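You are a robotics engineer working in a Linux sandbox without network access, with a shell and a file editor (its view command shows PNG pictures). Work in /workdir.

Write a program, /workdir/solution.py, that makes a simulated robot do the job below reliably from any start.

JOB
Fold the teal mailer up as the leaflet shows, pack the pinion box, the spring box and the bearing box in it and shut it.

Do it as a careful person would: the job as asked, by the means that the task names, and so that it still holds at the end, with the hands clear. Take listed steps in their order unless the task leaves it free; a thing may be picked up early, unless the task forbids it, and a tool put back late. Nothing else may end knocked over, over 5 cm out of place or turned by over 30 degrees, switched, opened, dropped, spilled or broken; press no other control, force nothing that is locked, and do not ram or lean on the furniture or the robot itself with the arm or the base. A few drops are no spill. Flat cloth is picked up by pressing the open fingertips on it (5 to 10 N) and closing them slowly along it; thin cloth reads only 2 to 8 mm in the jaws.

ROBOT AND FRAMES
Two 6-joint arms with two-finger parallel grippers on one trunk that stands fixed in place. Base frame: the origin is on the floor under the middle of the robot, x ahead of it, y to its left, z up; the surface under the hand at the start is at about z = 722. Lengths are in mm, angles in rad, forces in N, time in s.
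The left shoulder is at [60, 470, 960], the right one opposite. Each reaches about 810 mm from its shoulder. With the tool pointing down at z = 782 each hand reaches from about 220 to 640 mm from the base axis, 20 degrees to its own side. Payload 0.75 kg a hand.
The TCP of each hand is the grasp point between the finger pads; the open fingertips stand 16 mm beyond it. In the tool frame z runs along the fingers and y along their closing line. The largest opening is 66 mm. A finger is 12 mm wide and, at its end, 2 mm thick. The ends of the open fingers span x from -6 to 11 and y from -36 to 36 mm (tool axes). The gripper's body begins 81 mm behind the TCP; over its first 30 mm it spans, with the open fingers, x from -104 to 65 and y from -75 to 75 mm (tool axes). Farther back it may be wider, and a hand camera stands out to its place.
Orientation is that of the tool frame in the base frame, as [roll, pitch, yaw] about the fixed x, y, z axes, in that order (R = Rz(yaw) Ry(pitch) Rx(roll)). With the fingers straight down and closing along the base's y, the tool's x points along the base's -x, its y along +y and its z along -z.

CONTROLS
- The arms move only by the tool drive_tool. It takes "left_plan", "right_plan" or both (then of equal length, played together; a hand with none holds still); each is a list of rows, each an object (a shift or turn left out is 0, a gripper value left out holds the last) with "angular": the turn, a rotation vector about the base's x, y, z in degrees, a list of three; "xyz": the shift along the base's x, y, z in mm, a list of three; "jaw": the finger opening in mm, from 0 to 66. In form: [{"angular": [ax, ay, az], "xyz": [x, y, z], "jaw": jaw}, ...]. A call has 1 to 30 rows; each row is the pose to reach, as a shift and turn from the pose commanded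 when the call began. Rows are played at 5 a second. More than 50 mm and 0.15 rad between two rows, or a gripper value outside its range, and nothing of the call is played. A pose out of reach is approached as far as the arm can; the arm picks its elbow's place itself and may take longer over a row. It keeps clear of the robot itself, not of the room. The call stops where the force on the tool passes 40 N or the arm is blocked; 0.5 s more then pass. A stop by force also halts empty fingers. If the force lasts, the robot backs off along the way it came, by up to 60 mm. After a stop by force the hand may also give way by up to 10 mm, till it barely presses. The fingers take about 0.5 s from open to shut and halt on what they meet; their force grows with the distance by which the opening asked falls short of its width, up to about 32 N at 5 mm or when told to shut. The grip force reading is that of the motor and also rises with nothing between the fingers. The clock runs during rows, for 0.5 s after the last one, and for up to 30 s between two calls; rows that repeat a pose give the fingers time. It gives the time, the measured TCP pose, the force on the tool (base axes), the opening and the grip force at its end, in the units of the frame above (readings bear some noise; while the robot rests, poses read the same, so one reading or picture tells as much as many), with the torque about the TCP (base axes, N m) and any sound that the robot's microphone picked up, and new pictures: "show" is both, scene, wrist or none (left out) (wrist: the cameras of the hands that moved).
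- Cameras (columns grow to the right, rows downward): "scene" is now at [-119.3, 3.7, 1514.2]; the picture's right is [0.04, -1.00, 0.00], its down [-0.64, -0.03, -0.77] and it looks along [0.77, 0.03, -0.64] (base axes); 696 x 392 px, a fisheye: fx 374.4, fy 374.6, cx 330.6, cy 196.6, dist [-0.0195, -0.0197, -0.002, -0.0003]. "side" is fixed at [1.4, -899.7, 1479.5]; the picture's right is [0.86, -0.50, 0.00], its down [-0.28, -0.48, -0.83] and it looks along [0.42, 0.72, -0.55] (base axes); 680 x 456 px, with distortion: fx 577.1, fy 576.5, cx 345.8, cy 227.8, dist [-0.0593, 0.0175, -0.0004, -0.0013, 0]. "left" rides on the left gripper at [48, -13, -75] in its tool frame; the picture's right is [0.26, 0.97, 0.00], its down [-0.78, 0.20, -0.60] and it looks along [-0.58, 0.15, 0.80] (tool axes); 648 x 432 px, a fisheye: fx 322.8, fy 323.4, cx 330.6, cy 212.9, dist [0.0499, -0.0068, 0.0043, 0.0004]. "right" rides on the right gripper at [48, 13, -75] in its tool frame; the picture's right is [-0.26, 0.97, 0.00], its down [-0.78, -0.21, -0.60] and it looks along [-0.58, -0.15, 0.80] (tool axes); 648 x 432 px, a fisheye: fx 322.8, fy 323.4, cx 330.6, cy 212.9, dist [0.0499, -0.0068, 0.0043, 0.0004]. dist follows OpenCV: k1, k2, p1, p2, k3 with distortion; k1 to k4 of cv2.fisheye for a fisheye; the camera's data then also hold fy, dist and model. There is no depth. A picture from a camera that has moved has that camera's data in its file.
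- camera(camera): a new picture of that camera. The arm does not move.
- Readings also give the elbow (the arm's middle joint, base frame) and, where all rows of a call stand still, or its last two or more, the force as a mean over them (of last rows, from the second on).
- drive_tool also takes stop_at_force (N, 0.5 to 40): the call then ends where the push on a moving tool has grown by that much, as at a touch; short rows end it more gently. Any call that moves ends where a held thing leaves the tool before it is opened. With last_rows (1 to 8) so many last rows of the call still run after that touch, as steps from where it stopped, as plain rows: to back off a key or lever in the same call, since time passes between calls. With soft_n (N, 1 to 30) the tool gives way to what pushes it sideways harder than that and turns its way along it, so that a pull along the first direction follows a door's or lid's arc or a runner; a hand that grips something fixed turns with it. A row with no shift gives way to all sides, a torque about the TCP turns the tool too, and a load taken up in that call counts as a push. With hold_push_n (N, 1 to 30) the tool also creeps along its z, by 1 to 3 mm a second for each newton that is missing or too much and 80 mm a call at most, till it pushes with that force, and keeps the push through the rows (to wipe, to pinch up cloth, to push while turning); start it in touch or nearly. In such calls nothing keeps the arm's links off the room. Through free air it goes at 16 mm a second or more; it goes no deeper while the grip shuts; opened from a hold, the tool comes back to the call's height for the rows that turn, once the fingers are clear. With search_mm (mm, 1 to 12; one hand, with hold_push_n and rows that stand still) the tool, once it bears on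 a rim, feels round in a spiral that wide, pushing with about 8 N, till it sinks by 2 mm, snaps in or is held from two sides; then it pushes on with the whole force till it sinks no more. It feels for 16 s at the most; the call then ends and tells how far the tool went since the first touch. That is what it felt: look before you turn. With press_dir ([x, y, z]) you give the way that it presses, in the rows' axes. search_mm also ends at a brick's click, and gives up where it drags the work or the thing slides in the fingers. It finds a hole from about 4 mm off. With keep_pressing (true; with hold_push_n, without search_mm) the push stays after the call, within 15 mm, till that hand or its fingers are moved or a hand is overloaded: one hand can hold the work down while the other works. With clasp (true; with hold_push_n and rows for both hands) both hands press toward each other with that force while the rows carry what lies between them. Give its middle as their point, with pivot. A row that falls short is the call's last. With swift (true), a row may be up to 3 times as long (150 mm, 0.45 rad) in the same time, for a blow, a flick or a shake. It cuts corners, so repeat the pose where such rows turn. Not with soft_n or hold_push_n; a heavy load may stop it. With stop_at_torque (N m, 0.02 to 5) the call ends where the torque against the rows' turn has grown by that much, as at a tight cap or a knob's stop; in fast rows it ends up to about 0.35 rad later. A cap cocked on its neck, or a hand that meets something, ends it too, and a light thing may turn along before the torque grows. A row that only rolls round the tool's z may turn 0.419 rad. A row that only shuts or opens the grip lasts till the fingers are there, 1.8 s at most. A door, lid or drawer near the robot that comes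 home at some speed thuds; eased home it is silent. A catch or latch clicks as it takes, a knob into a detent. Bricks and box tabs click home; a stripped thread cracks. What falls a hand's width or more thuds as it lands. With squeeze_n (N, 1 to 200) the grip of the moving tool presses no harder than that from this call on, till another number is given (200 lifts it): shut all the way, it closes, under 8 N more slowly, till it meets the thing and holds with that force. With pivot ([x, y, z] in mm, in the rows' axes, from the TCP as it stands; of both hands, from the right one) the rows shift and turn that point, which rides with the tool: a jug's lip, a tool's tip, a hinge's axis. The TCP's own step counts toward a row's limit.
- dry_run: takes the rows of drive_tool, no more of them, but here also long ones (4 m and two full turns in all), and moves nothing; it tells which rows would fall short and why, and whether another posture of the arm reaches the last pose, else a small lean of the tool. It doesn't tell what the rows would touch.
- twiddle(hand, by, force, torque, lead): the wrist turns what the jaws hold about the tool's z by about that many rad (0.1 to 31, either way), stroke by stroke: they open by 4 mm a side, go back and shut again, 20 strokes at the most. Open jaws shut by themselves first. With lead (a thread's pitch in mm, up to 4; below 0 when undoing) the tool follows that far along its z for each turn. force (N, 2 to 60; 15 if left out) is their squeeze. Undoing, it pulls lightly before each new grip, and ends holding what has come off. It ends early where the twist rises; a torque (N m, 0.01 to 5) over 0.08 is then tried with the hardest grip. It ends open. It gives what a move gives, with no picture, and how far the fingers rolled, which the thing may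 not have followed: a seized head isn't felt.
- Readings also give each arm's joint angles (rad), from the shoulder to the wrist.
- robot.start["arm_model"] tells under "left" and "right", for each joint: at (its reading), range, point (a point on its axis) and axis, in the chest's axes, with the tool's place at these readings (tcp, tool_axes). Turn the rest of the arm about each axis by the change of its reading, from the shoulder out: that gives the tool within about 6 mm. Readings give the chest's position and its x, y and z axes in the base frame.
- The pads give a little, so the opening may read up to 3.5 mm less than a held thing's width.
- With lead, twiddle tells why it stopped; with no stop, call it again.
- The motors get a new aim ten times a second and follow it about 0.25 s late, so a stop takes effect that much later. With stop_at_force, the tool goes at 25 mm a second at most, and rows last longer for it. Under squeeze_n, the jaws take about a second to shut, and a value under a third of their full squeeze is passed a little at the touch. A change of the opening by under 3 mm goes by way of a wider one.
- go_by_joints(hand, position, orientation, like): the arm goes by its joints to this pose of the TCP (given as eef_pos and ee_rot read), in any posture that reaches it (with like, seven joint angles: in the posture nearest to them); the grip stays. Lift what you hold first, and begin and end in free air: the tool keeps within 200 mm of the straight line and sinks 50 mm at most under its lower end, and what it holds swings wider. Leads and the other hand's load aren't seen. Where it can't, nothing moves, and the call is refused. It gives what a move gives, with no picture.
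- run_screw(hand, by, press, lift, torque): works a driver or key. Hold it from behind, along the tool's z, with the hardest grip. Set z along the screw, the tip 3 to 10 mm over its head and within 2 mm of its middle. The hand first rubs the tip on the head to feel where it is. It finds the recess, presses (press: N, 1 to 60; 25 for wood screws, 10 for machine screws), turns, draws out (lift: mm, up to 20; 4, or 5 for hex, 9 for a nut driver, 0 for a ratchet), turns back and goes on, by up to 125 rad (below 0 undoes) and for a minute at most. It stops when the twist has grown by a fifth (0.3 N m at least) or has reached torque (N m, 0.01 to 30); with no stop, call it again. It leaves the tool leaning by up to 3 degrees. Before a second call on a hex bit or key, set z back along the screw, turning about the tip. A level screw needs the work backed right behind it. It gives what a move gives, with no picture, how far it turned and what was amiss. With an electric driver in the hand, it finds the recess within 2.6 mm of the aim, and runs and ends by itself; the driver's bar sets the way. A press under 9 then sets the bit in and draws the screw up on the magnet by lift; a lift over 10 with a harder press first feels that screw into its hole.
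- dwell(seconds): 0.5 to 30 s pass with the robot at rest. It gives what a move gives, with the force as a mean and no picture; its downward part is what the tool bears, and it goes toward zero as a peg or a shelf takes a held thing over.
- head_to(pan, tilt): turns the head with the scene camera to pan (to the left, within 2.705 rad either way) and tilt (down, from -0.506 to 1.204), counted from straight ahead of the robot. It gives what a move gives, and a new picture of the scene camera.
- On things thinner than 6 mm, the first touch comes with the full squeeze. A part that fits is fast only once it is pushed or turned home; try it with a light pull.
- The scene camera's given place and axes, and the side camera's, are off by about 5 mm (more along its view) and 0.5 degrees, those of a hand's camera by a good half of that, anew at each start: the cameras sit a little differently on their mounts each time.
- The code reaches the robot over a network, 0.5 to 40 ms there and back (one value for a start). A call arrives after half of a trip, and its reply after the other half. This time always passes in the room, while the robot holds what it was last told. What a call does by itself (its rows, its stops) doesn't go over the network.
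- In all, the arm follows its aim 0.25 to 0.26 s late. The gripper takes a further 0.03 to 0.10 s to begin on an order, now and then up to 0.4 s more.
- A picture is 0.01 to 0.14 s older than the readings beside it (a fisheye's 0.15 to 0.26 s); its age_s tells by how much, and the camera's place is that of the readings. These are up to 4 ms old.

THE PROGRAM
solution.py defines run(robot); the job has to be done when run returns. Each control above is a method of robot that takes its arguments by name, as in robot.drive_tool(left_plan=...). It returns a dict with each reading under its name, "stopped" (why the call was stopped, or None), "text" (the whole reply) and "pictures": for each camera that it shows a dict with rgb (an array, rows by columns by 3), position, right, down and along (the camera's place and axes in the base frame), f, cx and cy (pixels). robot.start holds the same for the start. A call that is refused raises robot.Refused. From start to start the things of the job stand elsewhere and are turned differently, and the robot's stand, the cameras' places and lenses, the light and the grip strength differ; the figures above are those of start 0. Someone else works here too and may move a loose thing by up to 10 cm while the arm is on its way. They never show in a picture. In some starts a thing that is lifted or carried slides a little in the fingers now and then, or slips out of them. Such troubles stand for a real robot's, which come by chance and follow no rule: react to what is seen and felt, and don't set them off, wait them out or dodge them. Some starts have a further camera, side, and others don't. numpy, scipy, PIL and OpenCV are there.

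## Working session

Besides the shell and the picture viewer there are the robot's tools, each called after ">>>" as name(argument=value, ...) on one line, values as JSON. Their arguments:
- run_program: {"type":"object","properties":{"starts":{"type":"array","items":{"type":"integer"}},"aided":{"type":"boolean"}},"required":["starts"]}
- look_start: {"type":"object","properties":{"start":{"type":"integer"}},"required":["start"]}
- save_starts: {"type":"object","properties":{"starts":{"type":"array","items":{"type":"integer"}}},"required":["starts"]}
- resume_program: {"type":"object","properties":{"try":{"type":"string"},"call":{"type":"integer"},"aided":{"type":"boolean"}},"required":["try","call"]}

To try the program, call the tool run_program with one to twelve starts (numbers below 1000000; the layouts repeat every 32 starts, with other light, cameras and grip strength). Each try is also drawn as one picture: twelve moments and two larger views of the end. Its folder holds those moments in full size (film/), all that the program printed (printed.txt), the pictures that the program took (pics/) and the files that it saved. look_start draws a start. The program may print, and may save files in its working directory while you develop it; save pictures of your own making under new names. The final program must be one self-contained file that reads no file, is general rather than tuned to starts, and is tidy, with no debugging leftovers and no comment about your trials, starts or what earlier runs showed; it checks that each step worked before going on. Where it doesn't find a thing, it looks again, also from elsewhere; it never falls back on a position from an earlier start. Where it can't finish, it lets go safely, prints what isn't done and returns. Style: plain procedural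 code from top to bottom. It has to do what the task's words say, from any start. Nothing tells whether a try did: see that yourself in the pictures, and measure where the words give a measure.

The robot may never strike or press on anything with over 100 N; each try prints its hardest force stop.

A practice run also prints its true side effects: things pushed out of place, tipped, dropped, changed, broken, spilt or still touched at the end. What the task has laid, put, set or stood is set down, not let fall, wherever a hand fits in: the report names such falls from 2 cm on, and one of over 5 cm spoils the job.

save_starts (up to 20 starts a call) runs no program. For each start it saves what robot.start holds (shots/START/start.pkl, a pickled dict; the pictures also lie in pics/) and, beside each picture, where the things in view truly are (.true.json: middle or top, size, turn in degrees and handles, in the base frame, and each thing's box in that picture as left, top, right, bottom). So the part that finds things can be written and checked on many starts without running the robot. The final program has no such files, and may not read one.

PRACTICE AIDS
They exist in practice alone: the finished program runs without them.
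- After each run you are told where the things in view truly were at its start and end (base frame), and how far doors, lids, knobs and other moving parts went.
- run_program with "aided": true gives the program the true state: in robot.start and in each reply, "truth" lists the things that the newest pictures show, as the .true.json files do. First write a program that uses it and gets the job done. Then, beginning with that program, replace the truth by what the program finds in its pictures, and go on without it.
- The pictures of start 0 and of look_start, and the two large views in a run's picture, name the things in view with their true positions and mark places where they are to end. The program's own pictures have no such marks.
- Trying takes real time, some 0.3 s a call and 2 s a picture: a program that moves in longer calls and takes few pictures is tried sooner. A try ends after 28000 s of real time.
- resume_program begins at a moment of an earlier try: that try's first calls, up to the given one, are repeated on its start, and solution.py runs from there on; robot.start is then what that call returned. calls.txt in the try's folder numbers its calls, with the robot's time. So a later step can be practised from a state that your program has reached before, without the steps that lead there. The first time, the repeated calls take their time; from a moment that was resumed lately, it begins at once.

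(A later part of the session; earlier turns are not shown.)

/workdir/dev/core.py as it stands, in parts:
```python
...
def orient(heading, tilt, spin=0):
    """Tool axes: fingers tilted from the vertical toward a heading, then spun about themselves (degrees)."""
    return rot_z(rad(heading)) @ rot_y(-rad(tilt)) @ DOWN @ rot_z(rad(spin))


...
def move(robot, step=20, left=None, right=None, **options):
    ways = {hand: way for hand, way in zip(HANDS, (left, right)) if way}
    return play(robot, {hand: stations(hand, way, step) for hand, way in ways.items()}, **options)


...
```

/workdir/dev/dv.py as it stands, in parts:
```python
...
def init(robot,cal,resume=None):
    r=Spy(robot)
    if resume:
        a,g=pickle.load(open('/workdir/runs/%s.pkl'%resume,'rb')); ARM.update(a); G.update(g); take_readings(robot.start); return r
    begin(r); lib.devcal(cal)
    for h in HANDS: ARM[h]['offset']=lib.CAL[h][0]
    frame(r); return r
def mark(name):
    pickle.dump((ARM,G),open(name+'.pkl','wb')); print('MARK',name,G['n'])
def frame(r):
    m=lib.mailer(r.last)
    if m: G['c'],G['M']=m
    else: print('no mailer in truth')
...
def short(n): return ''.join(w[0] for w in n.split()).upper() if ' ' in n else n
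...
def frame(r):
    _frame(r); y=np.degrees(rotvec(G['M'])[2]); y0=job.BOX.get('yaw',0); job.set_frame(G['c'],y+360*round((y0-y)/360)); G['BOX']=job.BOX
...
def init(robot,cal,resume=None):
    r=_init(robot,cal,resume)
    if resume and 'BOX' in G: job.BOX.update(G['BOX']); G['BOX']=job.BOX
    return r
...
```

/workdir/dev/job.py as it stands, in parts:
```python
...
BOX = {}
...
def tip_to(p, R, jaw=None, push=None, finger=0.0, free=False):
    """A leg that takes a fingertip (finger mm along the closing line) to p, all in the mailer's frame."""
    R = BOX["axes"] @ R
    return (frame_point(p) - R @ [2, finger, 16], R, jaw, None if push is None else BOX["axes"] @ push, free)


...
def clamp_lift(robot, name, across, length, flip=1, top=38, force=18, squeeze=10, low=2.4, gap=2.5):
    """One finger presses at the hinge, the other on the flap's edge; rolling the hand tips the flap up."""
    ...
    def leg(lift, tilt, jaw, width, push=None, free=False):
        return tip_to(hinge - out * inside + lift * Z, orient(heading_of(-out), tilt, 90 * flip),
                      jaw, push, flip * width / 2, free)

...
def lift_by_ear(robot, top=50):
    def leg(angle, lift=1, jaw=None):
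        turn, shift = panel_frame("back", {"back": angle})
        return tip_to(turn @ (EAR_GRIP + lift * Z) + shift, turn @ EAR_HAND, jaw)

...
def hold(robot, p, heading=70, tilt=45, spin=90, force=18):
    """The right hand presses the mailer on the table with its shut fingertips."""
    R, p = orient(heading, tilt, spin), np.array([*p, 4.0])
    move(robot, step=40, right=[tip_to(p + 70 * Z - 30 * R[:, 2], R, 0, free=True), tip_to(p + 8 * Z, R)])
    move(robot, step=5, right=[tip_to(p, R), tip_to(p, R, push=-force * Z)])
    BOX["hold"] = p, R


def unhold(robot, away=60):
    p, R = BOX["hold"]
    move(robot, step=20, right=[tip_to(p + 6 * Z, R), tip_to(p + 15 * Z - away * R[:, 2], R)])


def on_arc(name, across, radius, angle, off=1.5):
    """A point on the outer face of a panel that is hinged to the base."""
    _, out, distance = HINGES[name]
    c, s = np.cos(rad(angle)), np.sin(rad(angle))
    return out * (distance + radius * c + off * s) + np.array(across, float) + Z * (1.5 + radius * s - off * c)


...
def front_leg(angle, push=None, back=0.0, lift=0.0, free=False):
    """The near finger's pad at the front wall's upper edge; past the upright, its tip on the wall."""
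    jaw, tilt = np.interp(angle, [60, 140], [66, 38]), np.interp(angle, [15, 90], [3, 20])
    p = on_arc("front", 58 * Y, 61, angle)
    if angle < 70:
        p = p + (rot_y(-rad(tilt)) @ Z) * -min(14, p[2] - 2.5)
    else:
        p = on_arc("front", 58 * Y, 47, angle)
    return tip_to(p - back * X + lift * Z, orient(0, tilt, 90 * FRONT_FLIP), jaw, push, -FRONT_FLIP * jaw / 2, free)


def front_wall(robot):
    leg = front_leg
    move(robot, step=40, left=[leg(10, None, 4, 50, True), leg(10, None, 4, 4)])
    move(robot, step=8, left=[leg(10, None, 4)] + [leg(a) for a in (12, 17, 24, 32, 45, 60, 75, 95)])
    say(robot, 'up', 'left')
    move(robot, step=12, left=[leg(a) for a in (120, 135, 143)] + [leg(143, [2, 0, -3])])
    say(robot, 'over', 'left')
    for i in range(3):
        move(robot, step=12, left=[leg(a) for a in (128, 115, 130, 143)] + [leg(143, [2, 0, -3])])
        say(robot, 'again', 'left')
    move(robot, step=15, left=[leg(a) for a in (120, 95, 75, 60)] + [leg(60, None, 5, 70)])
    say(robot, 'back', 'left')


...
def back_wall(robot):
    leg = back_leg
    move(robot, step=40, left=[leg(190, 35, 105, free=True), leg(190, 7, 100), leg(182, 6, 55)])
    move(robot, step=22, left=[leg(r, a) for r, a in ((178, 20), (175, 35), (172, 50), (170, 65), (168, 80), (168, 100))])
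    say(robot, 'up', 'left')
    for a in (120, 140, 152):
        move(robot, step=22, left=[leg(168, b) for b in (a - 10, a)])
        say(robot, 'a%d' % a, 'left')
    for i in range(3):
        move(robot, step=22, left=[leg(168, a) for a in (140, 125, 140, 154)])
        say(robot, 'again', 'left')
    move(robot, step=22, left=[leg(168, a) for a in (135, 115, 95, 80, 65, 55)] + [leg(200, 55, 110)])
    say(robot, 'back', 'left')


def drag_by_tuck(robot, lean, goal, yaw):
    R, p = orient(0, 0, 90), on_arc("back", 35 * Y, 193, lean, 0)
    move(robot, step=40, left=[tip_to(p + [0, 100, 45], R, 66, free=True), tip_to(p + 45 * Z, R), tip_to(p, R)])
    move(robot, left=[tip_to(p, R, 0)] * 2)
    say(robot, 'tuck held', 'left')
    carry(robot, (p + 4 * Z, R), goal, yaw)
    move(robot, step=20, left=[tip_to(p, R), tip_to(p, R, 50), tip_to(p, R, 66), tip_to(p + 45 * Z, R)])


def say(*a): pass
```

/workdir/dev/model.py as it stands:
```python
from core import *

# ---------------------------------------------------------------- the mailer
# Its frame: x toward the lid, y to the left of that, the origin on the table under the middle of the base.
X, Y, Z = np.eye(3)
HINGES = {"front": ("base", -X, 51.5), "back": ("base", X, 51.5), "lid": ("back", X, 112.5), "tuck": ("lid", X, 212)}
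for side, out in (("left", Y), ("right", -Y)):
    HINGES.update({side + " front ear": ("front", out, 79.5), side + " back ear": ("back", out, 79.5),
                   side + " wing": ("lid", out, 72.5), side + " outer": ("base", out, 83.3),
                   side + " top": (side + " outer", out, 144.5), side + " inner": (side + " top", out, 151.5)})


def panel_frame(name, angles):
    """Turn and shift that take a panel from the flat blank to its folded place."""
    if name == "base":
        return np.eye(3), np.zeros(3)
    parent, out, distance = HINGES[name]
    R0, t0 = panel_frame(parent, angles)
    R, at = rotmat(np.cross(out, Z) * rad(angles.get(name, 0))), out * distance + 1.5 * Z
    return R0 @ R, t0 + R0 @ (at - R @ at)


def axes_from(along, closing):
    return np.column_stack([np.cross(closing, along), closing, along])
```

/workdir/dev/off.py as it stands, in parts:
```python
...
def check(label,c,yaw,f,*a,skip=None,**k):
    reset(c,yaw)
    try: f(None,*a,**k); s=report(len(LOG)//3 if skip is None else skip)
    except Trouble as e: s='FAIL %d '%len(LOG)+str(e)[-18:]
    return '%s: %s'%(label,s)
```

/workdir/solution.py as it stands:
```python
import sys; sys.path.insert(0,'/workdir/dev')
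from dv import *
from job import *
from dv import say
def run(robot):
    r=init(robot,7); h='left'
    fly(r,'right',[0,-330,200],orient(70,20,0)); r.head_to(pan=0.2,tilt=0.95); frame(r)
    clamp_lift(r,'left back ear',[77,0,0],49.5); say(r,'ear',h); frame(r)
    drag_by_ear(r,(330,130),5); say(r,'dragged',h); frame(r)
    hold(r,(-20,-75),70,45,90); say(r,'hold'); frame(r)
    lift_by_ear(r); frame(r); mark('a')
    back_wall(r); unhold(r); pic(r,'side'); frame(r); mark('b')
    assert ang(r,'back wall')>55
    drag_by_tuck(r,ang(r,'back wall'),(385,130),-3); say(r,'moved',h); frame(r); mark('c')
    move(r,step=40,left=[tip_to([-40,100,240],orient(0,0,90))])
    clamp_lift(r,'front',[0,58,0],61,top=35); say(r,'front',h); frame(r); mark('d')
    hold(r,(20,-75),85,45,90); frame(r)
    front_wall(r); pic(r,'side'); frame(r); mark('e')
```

```bash
cd /workdir; cat > dev/coll.py <<'E'
"""offline clearance between a gripper and the mailer's panels (mailer frame)"""
from model import *
import cv2
def mir(P,s): return [(x,s*y) for x,y in P]
OUT={'base':[(-51.5,-83),(51.5,-83),(51.5,83),(-51.5,83)],'front':[(-112.5,-82),(-51.5,-82),(-51.5,82),(-112.5,82)],'back':[(112.5,-82),(51.5,-82),(51.5,82),(112.5,82)],
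 'lid':[(112.5,-74),(212,-74),(212,74),(112.5,74)],'tuck':[(212,-68.5),(246,-68.5),(260.5,-62.5),(266.5,-48),(266.5,48),(260.5,62.5),(246,68.5),(212,68.5)]}
EAR=[(110.3,80),(109,103.5),(95,129),(58,129),(54.3,125.5),(54.3,80)]
for sd,s in (('left',1),('right',-1)):
    OUT[sd+' back ear']=mir(EAR,s); OUT[sd+' front ear']=mir([(-x,y) for x,y in EAR],s)
    OUT[sd+' wing']=mir([(204.5,74),(187,125.5),(157,125.5),(145,117.5),(130,104.5),(119,90),(114.5,77),(114.5,74)],s)
    OUT[sd+' outer']=mir([(-52.8,83.3),(52.8,83.3),(52.8,144.5),(-52.8,144.5)],s); OUT[sd+' top']=mir([(-52.8,144.5),(52.8,144.5),(52.8,151.5),(-52.8,151.5)],s)
    OUT[sd+' inner']=mir([(-49.3,151.5),(49.3,151.5),(46,211),(-46,211)],s)
PTS={}
for k,P in OUT.items():
    P=np.array(P,float); L=[a+(b-a)*t for a,b in zip(P,np.roll(P,-1,0)) for t in np.arange(0,1,3/np.linalg.norm(b-a))]
    L+=[(x,y) for x in np.arange(P[:,0].min(),P[:,0].max(),5) for y in np.arange(P[:,1].min(),P[:,1].max(),5) if cv2.pointPolygonTest(P.astype(np.float32),(float(x),float(y)),False)>0]
    PTS[k]=np.c_[np.array(L),np.full(len(L),1.5)]
def boxes(J):
    B=[('rail',(-22,-75,-103),(22,75,-78)),('body',(-32,-32,-230),(32,32,-103)),('cam',(22,-30,-97),(62,30,-75)),('d405',(-115,-21,-145),(-60,21,-97)),('brk',(-60,-15,-125),(-22,15,-100))]
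    for z in np.arange(16,-78,-3.):
        zz=z-1.5; hx=np.interp(-zz,[-16,0,50],[5,8,27]); cx=np.interp(-zz,[-16,50],[2,0]); th=np.interp(-zz,[-16,0,20,40,78],[2,8,17,24,28])
        nm='tip' if z>5 else 'fin'
        B+=[(nm+'+',(cx-hx,J/2,z-3),(cx+hx,J/2+th,z)),(nm+'-',(cx-hx,-J/2-th,z-3),(cx+hx,-J/2,z))]
    return B
def posed(ang):
    out={}
    for k,P in PTS.items():
        R,t=panel_frame(k,ang); out[k]=P@R.T+t
    return out
def clear(P,R,J,ang,lim=8,skip=()):
    B=boxes(J); lo=np.array([b[1] for b in B]); hi=np.array([b[2] for b in B]); res={}
    for k,W in posed(ang).items():
        if k in skip: continue
        Q=(W-P)@R; Q=Q[(np.abs(Q[:,1])<95)&(Q[:,2]<35)&(np.abs(Q[:,0])<135)]
        if not len(Q): continue
        d=np.maximum(lo[None]-Q[:,None],Q[:,None]-hi[None]); dist=(np.linalg.norm(np.maximum(d,0),axis=2)+np.minimum(d[...,:2].max(2),0)*(d.max(2)<0)).min(0)-1.5
        for b,v in zip(B,dist):
            if v<lim: res[b[0],k]=min(res.get((b[0],k),99),v)
    return res
def hand_pts(P,R,J):
    L=[]
    for n,a,b in boxes(J):
        g=[np.linspace(a[i],b[i],max(2,int((b[i]-a[i])/12)+1)) for i in range(3)]; L.append(np.stack(np.meshgrid(*g),-1).reshape(-1,3))
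    return np.vstack(L)@R.T+P
def hands(a,b):
    from scipy.spatial import cKDTree
    return cKDTree(hand_pts(*a)).query(hand_pts(*b))[0].min()
def tool(p,R,J=0,finger=0): return np.array(p,float)-R@[2,finger,16],R,J
def fmt(res): return ' '.join('%s/%s=%.0f'%(a,b,v) for (a,b),v in sorted(res.items(),key=lambda x:x[1]))
E
cat > /tmp/t.py <<'E'
import sys; sys.path.insert(0,'/workdir/dev')
from coll import *
def sweep(T,name,rng,base={}):
    first={}
    for a in rng:
        for k,v in clear(*T,{**base,name:a},3,('base','right outer')).items(): first.setdefault(k,a)
    return first
for p,h,t,s in (((-20,-75),70,45,90),((-30,-78),85,48,0),((-32,-78),75,48,0),((-32,-78),65,48,0),((-32,-78),55,48,90),((-32,-78),55,48,-90),((-32,-78),70,48,30),((-32,-78),70,48,-30),((-32,-78),70,55,0)):
    T=tool([*p,3],orient(h,t,s)); H=hand_pts(*T)
    print(p,h,t,s,sweep(T,'back',range(0,146,4),{'lid':10}),'minx%.0f'%H[H[:,2]<130,0].min(),'low',H[H[:,1]<-120,2].min().round())
print()
for p,h,t,s in (((20,-75),85,45,90),((25,-78),85,45,90),((25,-78),90,48,0),((20,-78),80,48,0)):
    T=tool([*p,3],orient(h,t,s)); print(p,h,t,s,sweep(T,'front',range(0,146,4),{'back':78}))
E
python3 /tmp/t.py
```

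```text
(-20, -75) 70 45 90 {('rail', 'right wing'): 108, ('fin+', 'right wing'): 120, ('cam', 'right wing'): 132, ('fin-', 'right wing'): 144} minx-111 low 16.0
(-30, -78) 85 48 0 {('d405', 'right wing'): 112, ('fin-', 'right wing'): 120, ('fin+', 'right wing'): 132} minx-114 low 18.0
(-32, -78) 75 48 0 {('fin-', 'right wing'): 128, ('fin+', 'right wing'): 132, ('rail', 'right wing'): 136} minx-131 low 17.0
(-32, -78) 65 48 0 {('fin-', 'right wing'): 128, ('rail', 'right wing'): 136, ('fin+', 'right wing'): 136} minx-143 low 17.0
(-32, -78) 55 48 90 {('rail', 'right wing'): 116, ('fin+', 'right wing'): 132} minx-163 low 10.0
(-32, -78) 55 48 -90 {('rail', 'right wing'): 116, ('cam', 'right wing'): 132, ('fin-', 'right wing'): 136} minx-205 low 10.0
(-32, -78) 70 48 30 {('fin-', 'right wing'): 132, ('fin+', 'right wing'): 132, ('rail', 'right wing'): 136} minx-128 low 12.0
(-32, -78) 70 48 -30 {('rail', 'right wing'): 108, ('fin-', 'right wing'): 128, ('fin+', 'right wing'): 140} minx-138 low 14.0
(-32, -78) 70 55 0 {('fin-', 'right wing'): 136, ('fin+', 'right wing'): 140} minx-140 low 6.0

(20, -75) 85 45 90 {('fin+', 'right front ear'): 144, ('fin-', 'right front ear'): 144}
(25, -78) 85 45 90 {}
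(25, -78) 90 48 0 {}
(20, -78) 80 48 0 {('fin+', 'right front ear'): 136}
```

```bash
cd /workdir; python3 - <<'E'
s=open('solution.py').read()
s=s.replace("say(r,'dragged',h); frame(r)\n","say(r,'dragged',h); frame(r); mark('0')\n").replace("hold(r,(-20,-75),70,45,90)","hold(r,(-33,-77),70,52,0)").replace("hold(r,(20,-75),85,45,90)","hold(r,(24,-77),85,45,90)")
open('solution.py','w').write(s)
E
cat > /tmp/t.py <<'E'
import sys; sys.path.insert(0,'/workdir/dev')
from off import *
from job import *
for c in ((325,110),(325,215),(345,110),(345,215)): print(check('h',c,5,hold,(-33,-77),70,52,0,skip=-8))
for c in ((385,110),(385,215)): print(check('h',c,-3,hold,(24,-77),85,45,90,skip=-8))
E
python3 /tmp/t.py
```

```text
h: lim0.43 q5 0.24 tab13 deck16 dq0.11
h: lim0.25 q5 0.04 tab13 deck16 dq0.18
h: lim0.41 q5 0.24 tab13 deck34 dq0.11
h: lim0.23 q5 0.16 tab13 deck34 dq0.18
h: lim0.31 q5 0.42 tab17 deck140 dq0.12
h: lim0.06 q5 0.47 tab17 deck141 dq0.12
```

>>> run_program(starts=[7], aided=true)

```text
start 7: the program ran to its end; ended at 114 s after 56 calls; force stops 0; side effects: mailer is still touched; mailer right back ear is still touched; picture: runs/031_start7/film.png
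truly, at the start (base frame, mm): teal mailer middle [361.0, 133.0, 723.0], turned -87.0 degrees; pinion box middle [329.0, -163.0, 734.0], turned -90.0 degrees; teal mailer inside top [365.0, 134.0, 725.0], turned -87.0 degrees; spring box middle [409.0, -164.0, 734.0], turned -90.0 degrees; bearing box middle [487.0, -165.0, 734.0], turned -90.0 degrees; order tray middle [409.0, -164.0, 728.0], turned -90.0 degrees; teal mailer right inner wall middle [372.0, -47.0, 723.0], turned to -0.0 degrees (shut 90.0, open 0.0); green club t-shirt middle [417.0, -344.0, 748.0], its own corners (two of the hem, then the upper outer ends) [[523.0, -395.0, 724.0], [429.0, -300.0, 724.0], [426.0, -331.0, 728.0], [461.0, -433.0, 723.0]], the middle of its top edge [351.0, -328.0, 726.0], 22% lying open; teal mailer right wall top middle [370.0, -14.0, 723.0], turned to -0.0 degrees (shut 90.0, open 0.0); teal mailer right outer wall middle [368.0, 20.0, 723.0], turned to -0.0 degrees (shut 90.0, open 0.0); teal mailer front wall middle [280.0, 129.0, 723.0], turned to 0.0 degrees (shut 90.0, open 0.0); teal mailer right back ear middle [448.0, 36.0, 723.0], turned to 0.0 degrees (shut 90.0, open 0.0); teal mailer right front ear middle [287.0, 27.0, 723.0], turned to -0.0 degrees (shut 90.0, open 0.0); teal mailer left front ear middle [275.0, 231.0, 723.0], turned to -0.0 degrees (shut 90.0, open 0.0); teal mailer back wall middle [443.0, 138.0, 723.0], turned to -0.0 degrees (shut 90.0, open 0.0); teal mailer left outer wall middle [355.0, 247.0, 723.0], turned to -0.0 degrees (shut 90.0, open 0.0)
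truly, at the end (base frame, mm): teal mailer middle [445.0, 125.0, 723.0], turned -113.0 degrees; pinion box middle [329.0, -163.0, 734.0], turned -90.0 degrees; teal mailer inside top [449.0, 123.0, 725.0], turned -113.0 degrees; spring box middle [409.0, -164.0, 734.0], turned -90.0 degrees; bearing box middle [487.0, -165.0, 734.0], turned -90.0 degrees; teal mailer right outer wall middle [402.0, 19.0, 724.0], turned to 0.6 degrees (shut 90.0, open 0.0); teal mailer right back ear middle [465.0, 5.0, 750.0], turned to -3.1 degrees (shut 90.0, open 0.0); teal mailer right wall top middle [389.0, -12.0, 724.0], turned to 0.5 degrees (shut 90.0, open 0.0); teal mailer back wall middle [504.0, 100.0, 752.0], turned to 67.6 degrees (shut 90.0, open 0.0); teal mailer right inner wall middle [376.0, -42.0, 725.0], turned to -0.0 degrees (shut 90.0, open 0.0); teal mailer right front ear middle [337.0, 58.0, 741.0], turned to 1.3 degrees (shut 90.0, open 0.0); teal mailer right lid wing middle [491.0, 4.0, 828.0], turned to -10.3 degrees (shut 90.0, open 0.0); teal mailer front wall middle [375.0, 154.0, 742.0], turned to 36.6 degrees (shut 90.0, open 0.0); teal mailer lid middle [523.0, 92.0, 829.0], turned to 11.7 degrees (shut 90.0, open 0.0); teal mailer left front ear middle [416.0, 248.0, 741.0], turned to 0.1 degrees (shut 90.0, open 0.0); teal mailer left back ear middle [540.0, 196.0, 752.0], turned to 8.1 degrees (shut 90.0, open 0.0)
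truly, parts that move: teal mailer right inner wall turns from 90 (shut) to 0 (open) degrees: -0 at the start, -0 to -0 on the way, -0 at the end; teal mailer right wall top turns from 90 (shut) to 0 (open) degrees: -0 at the start, -0 to 0.5 on the way, 0.5 at the end; teal mailer right outer wall turns from 90 (shut) to 0 (open) degrees: -0 at the start, -0 to 1.7 on the way, 0.6 at the end; teal mailer front wall turns from 90 (shut) to 0 (open) degrees: 0 at the start, 0 to 70.3 on the way, 36.6 at the end; teal mailer right back ear turns from 90 (shut) to 0 (open) degrees: 0 at the start, -3.4 to 0.4 on the way, -3.1 at the end; teal mailer right front ear turns from 90 (shut) to 0 (open) degrees: -0 at the start, -0 to 1.7 on the way, 1.3 at the end; teal mailer left front ear turns from 90 (shut) to 0 (open) degrees: -0 at the start, -0 to 0.1 on the way, 0.1 at the end; teal mailer back wall turns from 90 (shut) to 0 (open) degrees: -0 at the start, -0 to 135.1 on the way, 67.6 at the end
rolled [75.6 96.9 19.1] F [-6  8 18] j47 LBE=45 box(1,-0,-0) 
ear [79.9 99.2 65.7] F [ 7 -6 -4] j60 LBE=18 box(3,-5,-0) 
ear held [ 82.6 101.5   2.1] F [-5  3  8] j53 LBE=18 box(1,-0,-0) 
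carried [ 84.5 100.8   5.2] F [ 7 -5 -6] j53 LBE=17 box(3,-0,0) tilt[1]
dragged [ 83.1 103.2  42.5] F [ 3 -1 -4] j66 LBE=17 box(2,-0,0) 
MARK 0 15
hold [-30.3 -74.2   8.8] F [-1 -2 22] j0 LBE=17 box(0,0,0) 
ear held [ 83.1 102.2   2. ] F [-8  6  7] j53 LBE=17 box(1,-0,-1) 
lifted [ 71.8 101.3  25.9] F [ 2 -2  3] j53 LBE=17 BW=50 box(1,-0,-1) 
let go [ 54.9 102.   80.1] F [ 5 -5 -6] j66 LBE=16 box(2,-0,-2) 
MARK a 23
up [ 27.   43.5 170.6] F [ 9 -3 -3] j0 lid=9 BW=97 box(4,-2,-2) 
a120 [-25.2  42.7 151.9] F [ 9 -2 -3] j0 lid=11 BW=115 box(4,-2,-2) tilt[2]
a140 [-71.2  42.1 112.7] F [4 0 5] j0 RLW=-11 lid=11 BW=134 box(4,-2,-2) 
a152 [-90.7  40.8  84.9] F [ 4 -1  5] j0 RLW=-24 TF=2 lid=26 BW=135 box(4,-2,-2) 
again [-95.9  41.7  79.3] F [ 4 -1  5] j0 RLW=-26 TF=3 lid=29 BW=135 box(4,-2,-2) 
again [-94.7  40.6  80.2] F [ 4 -1  5] j0 RLW=-26 TF=2 lid=29 BW=135 box(4,-2,-2) 
again [-94.8  40.3  78.8] F [3 0 5] j0 RLW=-26 TF=2 lid=30 BW=135 box(4,-2,-2) 
back [168.5 111.6 164.6] F [-2  0 -5] j0 BW=76 RLW=-10 lid=12 box(4,-2,-2) 
MARK b 34
tuck held [101.5  35.1 189.2] F [ 3 -1  4] j2 TF=10 lid=14 RLW=-10 BW=66 box(7,-0,0) tilt[1]
moved [ 99.5  35.3 233.7] F [ 1  0 -5] j66 lid=12 RLW=-10 box(26,-2,0) 
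MARK c 38
rolled [-77.2  59.3  21. ] F [-6  4 21] j58 FW=38 LBE=8 BW=74 box(0,0,0) 
front [-82.2  56.9  64.1] F [ 7 -6 -4] j66 FW=14 LBE=8 BW=73 box(4,-2,0) 
MARK d 46
up [-30.7  58.6  55. ] F [-4  3  3] j55 FW=63 BW=73 RLW=-10 LBE=8 box(14,3,-8) 
over [-3.6 58.2 33.2] F [-9  7  4] j38 RBE=-3 FW=70 BW=71 RLW=-10 LBE=8 box(28,1,-18) 
again [-3.7 56.9 33.3] F [-9  5  2] j38 FW=70 RBE=-3 BW=70 RLW=-10 LBE=8 box(29,2,-18) 
again [-4.1 56.7 33.8] F [-9  5  4] j38 FW=69 RBE=-3 BW=69 RLW=-10 LBE=8 box(29,2,-19) 
again [-4.1 57.4 33.3] F [-10   5   5] j38 FW=68 RBE=-3 BW=68 RLW=-10 box(30,2,-19) 
back [-55.1  58.7 118. ] F [ 0  1 -5] j66 RBE=-3 BW=68 RLW=-10 FW=37 lid=12 LBE=8 box(30,2,-20) 
MARK e 56
```

```bash
cd /workdir; sed -i "s/('cam',(22,-30,-97),(62,30,-75))/('cam',(22,-30,-97),(72,30,-75))/" dev/coll.py
python3 - <<'E'
s=open('dev/job.py').read()
s=s.replace('"front", 58 * Y','"front", 24 * Y')
s=s.replace("for a in (120, 140, 152):","for a in (120, 146):").replace("""    for i in range(3):
        move(robot, step=22, left=[leg(168, a) for a in (140, 125, 140, 154)])""","""    for i in range(2):
        move(robot, step=22, left=[leg(168, a) for a in (135, 120, 135, 147)])""")
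s=s.replace('''def drag_by_tuck(robot, lean, goal, yaw):
    R, p = orient(0, 0, 90), on_arc("back", 35 * Y, 193, lean, 0)''','''def on_panel(name, p):
    turn, shift = panel_frame(name, BOX["angles"])
    return turn @ np.array(p, float) + shift


def drag_by_tuck(robot, goal, yaw):
    R, p = orient(0, 0, 90), on_panel("tuck", [246, 35, 1.5])''')
open('dev/job.py','w').write(s)
s=open('dev/dv.py').read()
s+='''
NAMES={'front wall':'front','back wall':'back','lid':'lid','tuck flap':'tuck'}
for sd in ('left','right'): NAMES.update({sd+' front ear':sd+' front ear',sd+' back ear':sd+' back ear',sd+' lid wing':sd+' wing',sd+' outer wall':sd+' outer',sd+' wall top':sd+' top',sd+' inner wall':sd+' inner'})
_frame2=frame
def frame(r):
    _frame2(r); A=job.BOX.setdefault('angles',{})
    for t in r.last.get('truth',[]):
        k=t['name'].replace('teal mailer ','')
        if 'now' in t and k in NAMES: A[NAMES[k]]=t['now']
def look(r,*cams):
    """refreshes the truth list with new pictures"""
    for c in cams or ('scene',):
        r.camera(camera=c); frame(r)
    print('  look',np.round(job.BOX['at'][:2]),'%.0f'%job.BOX['yaw'],' '.join('%s=%.0f'%(short(k),v) for k,v in job.BOX['angles'].items() if abs(v)>2.4))
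'''
open('dev/dv.py','w').write(s)
E
cat > solution.py <<'E'
import sys; sys.path.insert(0,'/workdir/dev')
from dv import *
from job import *
from dv import say
def run(robot):
    r=init(robot,7,'031_start7/0'); h='left'
    hold(r,(-33,-77),70,47,0); say(r,'hold'); frame(r)
    lift_by_ear(r); frame(r); mark('a')
    back_wall(r); unhold(r); look(r,'side','scene'); mark('b')
    drag_by_tuck(r,(385,130),-3); say(r,'moved',h); frame(r); mark('c')
    move(r,step=40,left=[tip_to([-40,100,240],orient(0,0,90))])
    clamp_lift(r,'front',[0,30,0],61,top=35); say(r,'front',h); frame(r); mark('d')
    hold(r,(28,-35),85,45,90,22); frame(r)
    front_wall(r); look(r,'side'); mark('e')
E
```

```text
(no output)
```

>>> resume_program(try="031_start7", call=15, aided=true)

```text
start 7: the program ran to its end; ended at 111 s after 40 calls; force stops 0; side effects: mailer is still touched; picture: runs/032_start7/film.png
truly, at the start (base frame, mm): teal mailer middle [361.0, 133.0, 723.0], turned -87.0 degrees; pinion box middle [329.0, -163.0, 734.0], turned -90.0 degrees; teal mailer inside top [365.0, 134.0, 725.0], turned -87.0 degrees; spring box middle [409.0, -164.0, 734.0], turned -90.0 degrees; bearing box middle [487.0, -165.0, 734.0], turned -90.0 degrees; order tray middle [409.0, -164.0, 728.0], turned -90.0 degrees; teal mailer right inner wall middle [372.0, -47.0, 723.0], turned to -0.0 degrees (shut 90.0, open 0.0); green club t-shirt middle [417.0, -344.0, 748.0], its own corners (two of the hem, then the upper outer ends) [[523.0, -395.0, 724.0], [429.0, -300.0, 724.0], [426.0, -331.0, 728.0], [461.0, -433.0, 723.0]], the middle of its top edge [351.0, -328.0, 726.0], 22% lying open; teal mailer right wall top middle [370.0, -14.0, 723.0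], turned to -0.0 degrees (shut 90.0, open 0.0); teal mailer right outer wall middle [368.0, 20.0, 723.0], turned to -0.0 degrees (shut 90.0, open 0.0); teal mailer front wall middle [280.0, 129.0, 723.0], turned to 0.0 degrees (shut 90.0, open 0.0); teal mailer right back ear middle [448.0, 36.0, 723.0], turned to 0.0 degrees (shut 90.0, open 0.0); teal mailer right front ear middle [287.0, 27.0, 723.0], turned to -0.0 degrees (shut 90.0, open 0.0); teal mailer left front ear middle [275.0, 231.0, 723.0], turned to -0.0 degrees (shut 90.0, open 0.0); teal mailer back wall middle [443.0, 138.0, 723.0], turned to -0.0 degrees (shut 90.0, open 0.0); teal mailer left outer wall middle [355.0, 247.0, 723.0], turned to -0.0 degrees (shut 90.0, open 0.0)
truly, at the end (base frame, mm): teal mailer middle [401.0, 136.0, 723.0], turned -93.0 degrees; pinion box middle [329.0, -163.0, 734.0], turned -90.0 degrees; teal mailer inside top [405.0, 136.0, 725.0], turned -93.0 degrees; spring box middle [409.0, -164.0, 734.0], turned -90.0 degrees; bearing box middle [487.0, -165.0, 734.0], turned -90.0 degrees; teal mailer right back ear middle [457.0, 30.0, 751.0], turned to -1.3 degrees (shut 90.0, open 0.0); teal mailer back wall middle [462.0, 133.0, 752.0], turned to 70.4 degrees (shut 90.0, open 0.0); teal mailer right outer wall middle [395.0, 22.0, 724.0], turned to 0.1 degrees (shut 90.0, open 0.0); teal mailer right wall top middle [393.0, -12.0, 724.0], turned to 0.5 degrees (shut 90.0, open 0.0); teal mailer front wall middle [343.0, 139.0, 753.0], turned to 78.0 degrees (shut 90.0, open 0.0); teal mailer right front ear middle [338.0, 37.0, 752.0], turned to -0.8 degrees (shut 90.0, open 0.0); teal mailer right lid wing middle [482.0, 37.0, 829.0], turned to -7.3 degrees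 (shut 90.0, open 0.0); teal mailer lid middle [484.0, 131.0, 830.0], turned to 6.6 degrees (shut 90.0, open 0.0); teal mailer left front ear middle [348.0, 241.0, 752.0], turned to -0.8 degrees (shut 90.0, open 0.0); teal mailer right inner wall middle [391.0, -45.0, 724.0], turned to -0.0 degrees (shut 90.0, open 0.0); teal mailer left back ear middle [464.0, 235.0, 752.0], turned to 8.5 degrees (shut 90.0, open 0.0)
truly, parts that move: teal mailer right inner wall turns from 90 (shut) to 0 (open) degrees: -0 at the start, -0 to -0 on the way, -0 at the end; teal mailer right wall top turns from 90 (shut) to 0 (open) degrees: -0 at the start, -0 to 0.5 on the way, 0.5 at the end; teal mailer right outer wall turns from 90 (shut) to 0 (open) degrees: -0 at the start, -0 to 1.6 on the way, 0.1 at the end; teal mailer front wall turns from 90 (shut) to 0 (open) degrees: 0 at the start, 0 to 140.3 on the way, 78 at the end; teal mailer right back ear turns from 90 (shut) to 0 (open) degrees: 0 at the start, -1.3 to 0.4 on the way, -1.3 at the end; teal mailer right front ear turns from 90 (shut) to 0 (open) degrees: -0 at the start, -10.1 to 1.6 on the way, -0.8 at the end; teal mailer left front ear turns from 90 (shut) to 0 (open) degrees: -0 at the start, -10.1 to -0 on the way, -0.8 at the end; teal mailer back wall turns from 90 (shut) to 0 (open) degrees: -0 at the start, -0 to 135 on the way, 70.4 at the end
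hold [-31.  -72.7   8.3] F [-1 -3 24] j0 LBE=17 box(0,0,0) 
ear held [ 80.9 102.7   1.5] F [1 0 9] j53 LBE=16 box(0,0,0) 
lifted [ 69.7 102.5  24.6] F [ 1 -2  5] j53 LBE=15 BW=48 box(-1,0,0) 
let go [ 53.3 102.7  77.2] F [ 6 -6 -6] j66 LBE=15 box(1,-0,-1) 
MARK a 23
up [ 28.   41.  166.4] F [ 9 -3 -3] j0 lid=9 BW=97 box(3,-1,-2) 
a120 [-27.1  41.  149.7] F [ 8 -3 -3] j0 lid=11 BW=116 box(3,-1,-2) tilt[2]
a146 [-81.6  41.9  96.3] F [4 0 6] j0 RLW=-26 lid=19 BW=135 box(3,-1,-2) 
again [-84.2  42.6  95.2] F [4 0 6] j0 RLW=-27 TF=2 lid=20 BW=135 box(3,-1,-2) 
again [-84.6  42.2  94. ] F [ 3 -1  4] j0 RLW=-27 lid=21 BW=135 box(3,-1,-2) 
back [168.3 109.3 163.3] F [-1  0 -5] j0 RLW=-5 lid=12 BW=129 box(3,-1,-2) 
  look [335. 128.] 2 LBE=15 back=73 RW=-8 lid=7
MARK b 33
tuck held [ 89.7  34.1 189.4] F [0 0 4] j2 TF=8 lid=9 RLW=-8 BW=71 box(2,1,0) 
moved [ 89.8  35.1 232.9] F [ 0 -1 -6] j66 lid=7 RLW=-8 box(17,1,0) 
MARK c 37
rolled [-76.1  32.3  21.1] F [-7  5 25] j59 FW=38 BW=73 LBE=8 lid=7 box(0,-1,0) 
front [-81.5  28.6  63.3] F [ 7 -6 -4] j66 FW=14 BW=72 LBE=8 lid=7 box(2,-2,0) 
MARK d 45
up [-32.4  21.6  54.2] F [-7  4  5] j54 FW=84 BW=70 RLW=-7 lid=7 LBE=8 box(0,0,0) 
over [-2.2 21.  37. ] F [-13   8  10] j38 FW=139 BW=70 RFE=-8 LFE=-8 lid=7 LBE=8 RLW=-7 box(-0,1,0) 
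again [-0.1 21.  39.1] F [-10   5  10] j38 FW=139 BW=70 RFE=-7 LFE=-7 lid=7 LBE=8 RLW=-7 box(-0,1,0) 
again [ 0.7 20.9 38.4] F [-10   6   9] j38 FW=140 BW=70 RFE=-10 LFE=-10 lid=7 LBE=8 RLW=-7 box(1,1,0) 
again [-0.9 20.7 38.5] F [-9  6  9] j38 FW=139 BW=70 RFE=-8 LFE=-8 lid=7 LBE=8 RLW=-7 box(1,1,0) 
back [-53.6  24.4 117.1] F [-1  0 -6] j66 BW=70 FW=78 RLW=-7 lid=7 LBE=8 box(1,1,0) 
  look [401. 136.] -3 LBE=8 front=78 back=70 RW=-7 lid=7
MARK e 55
```

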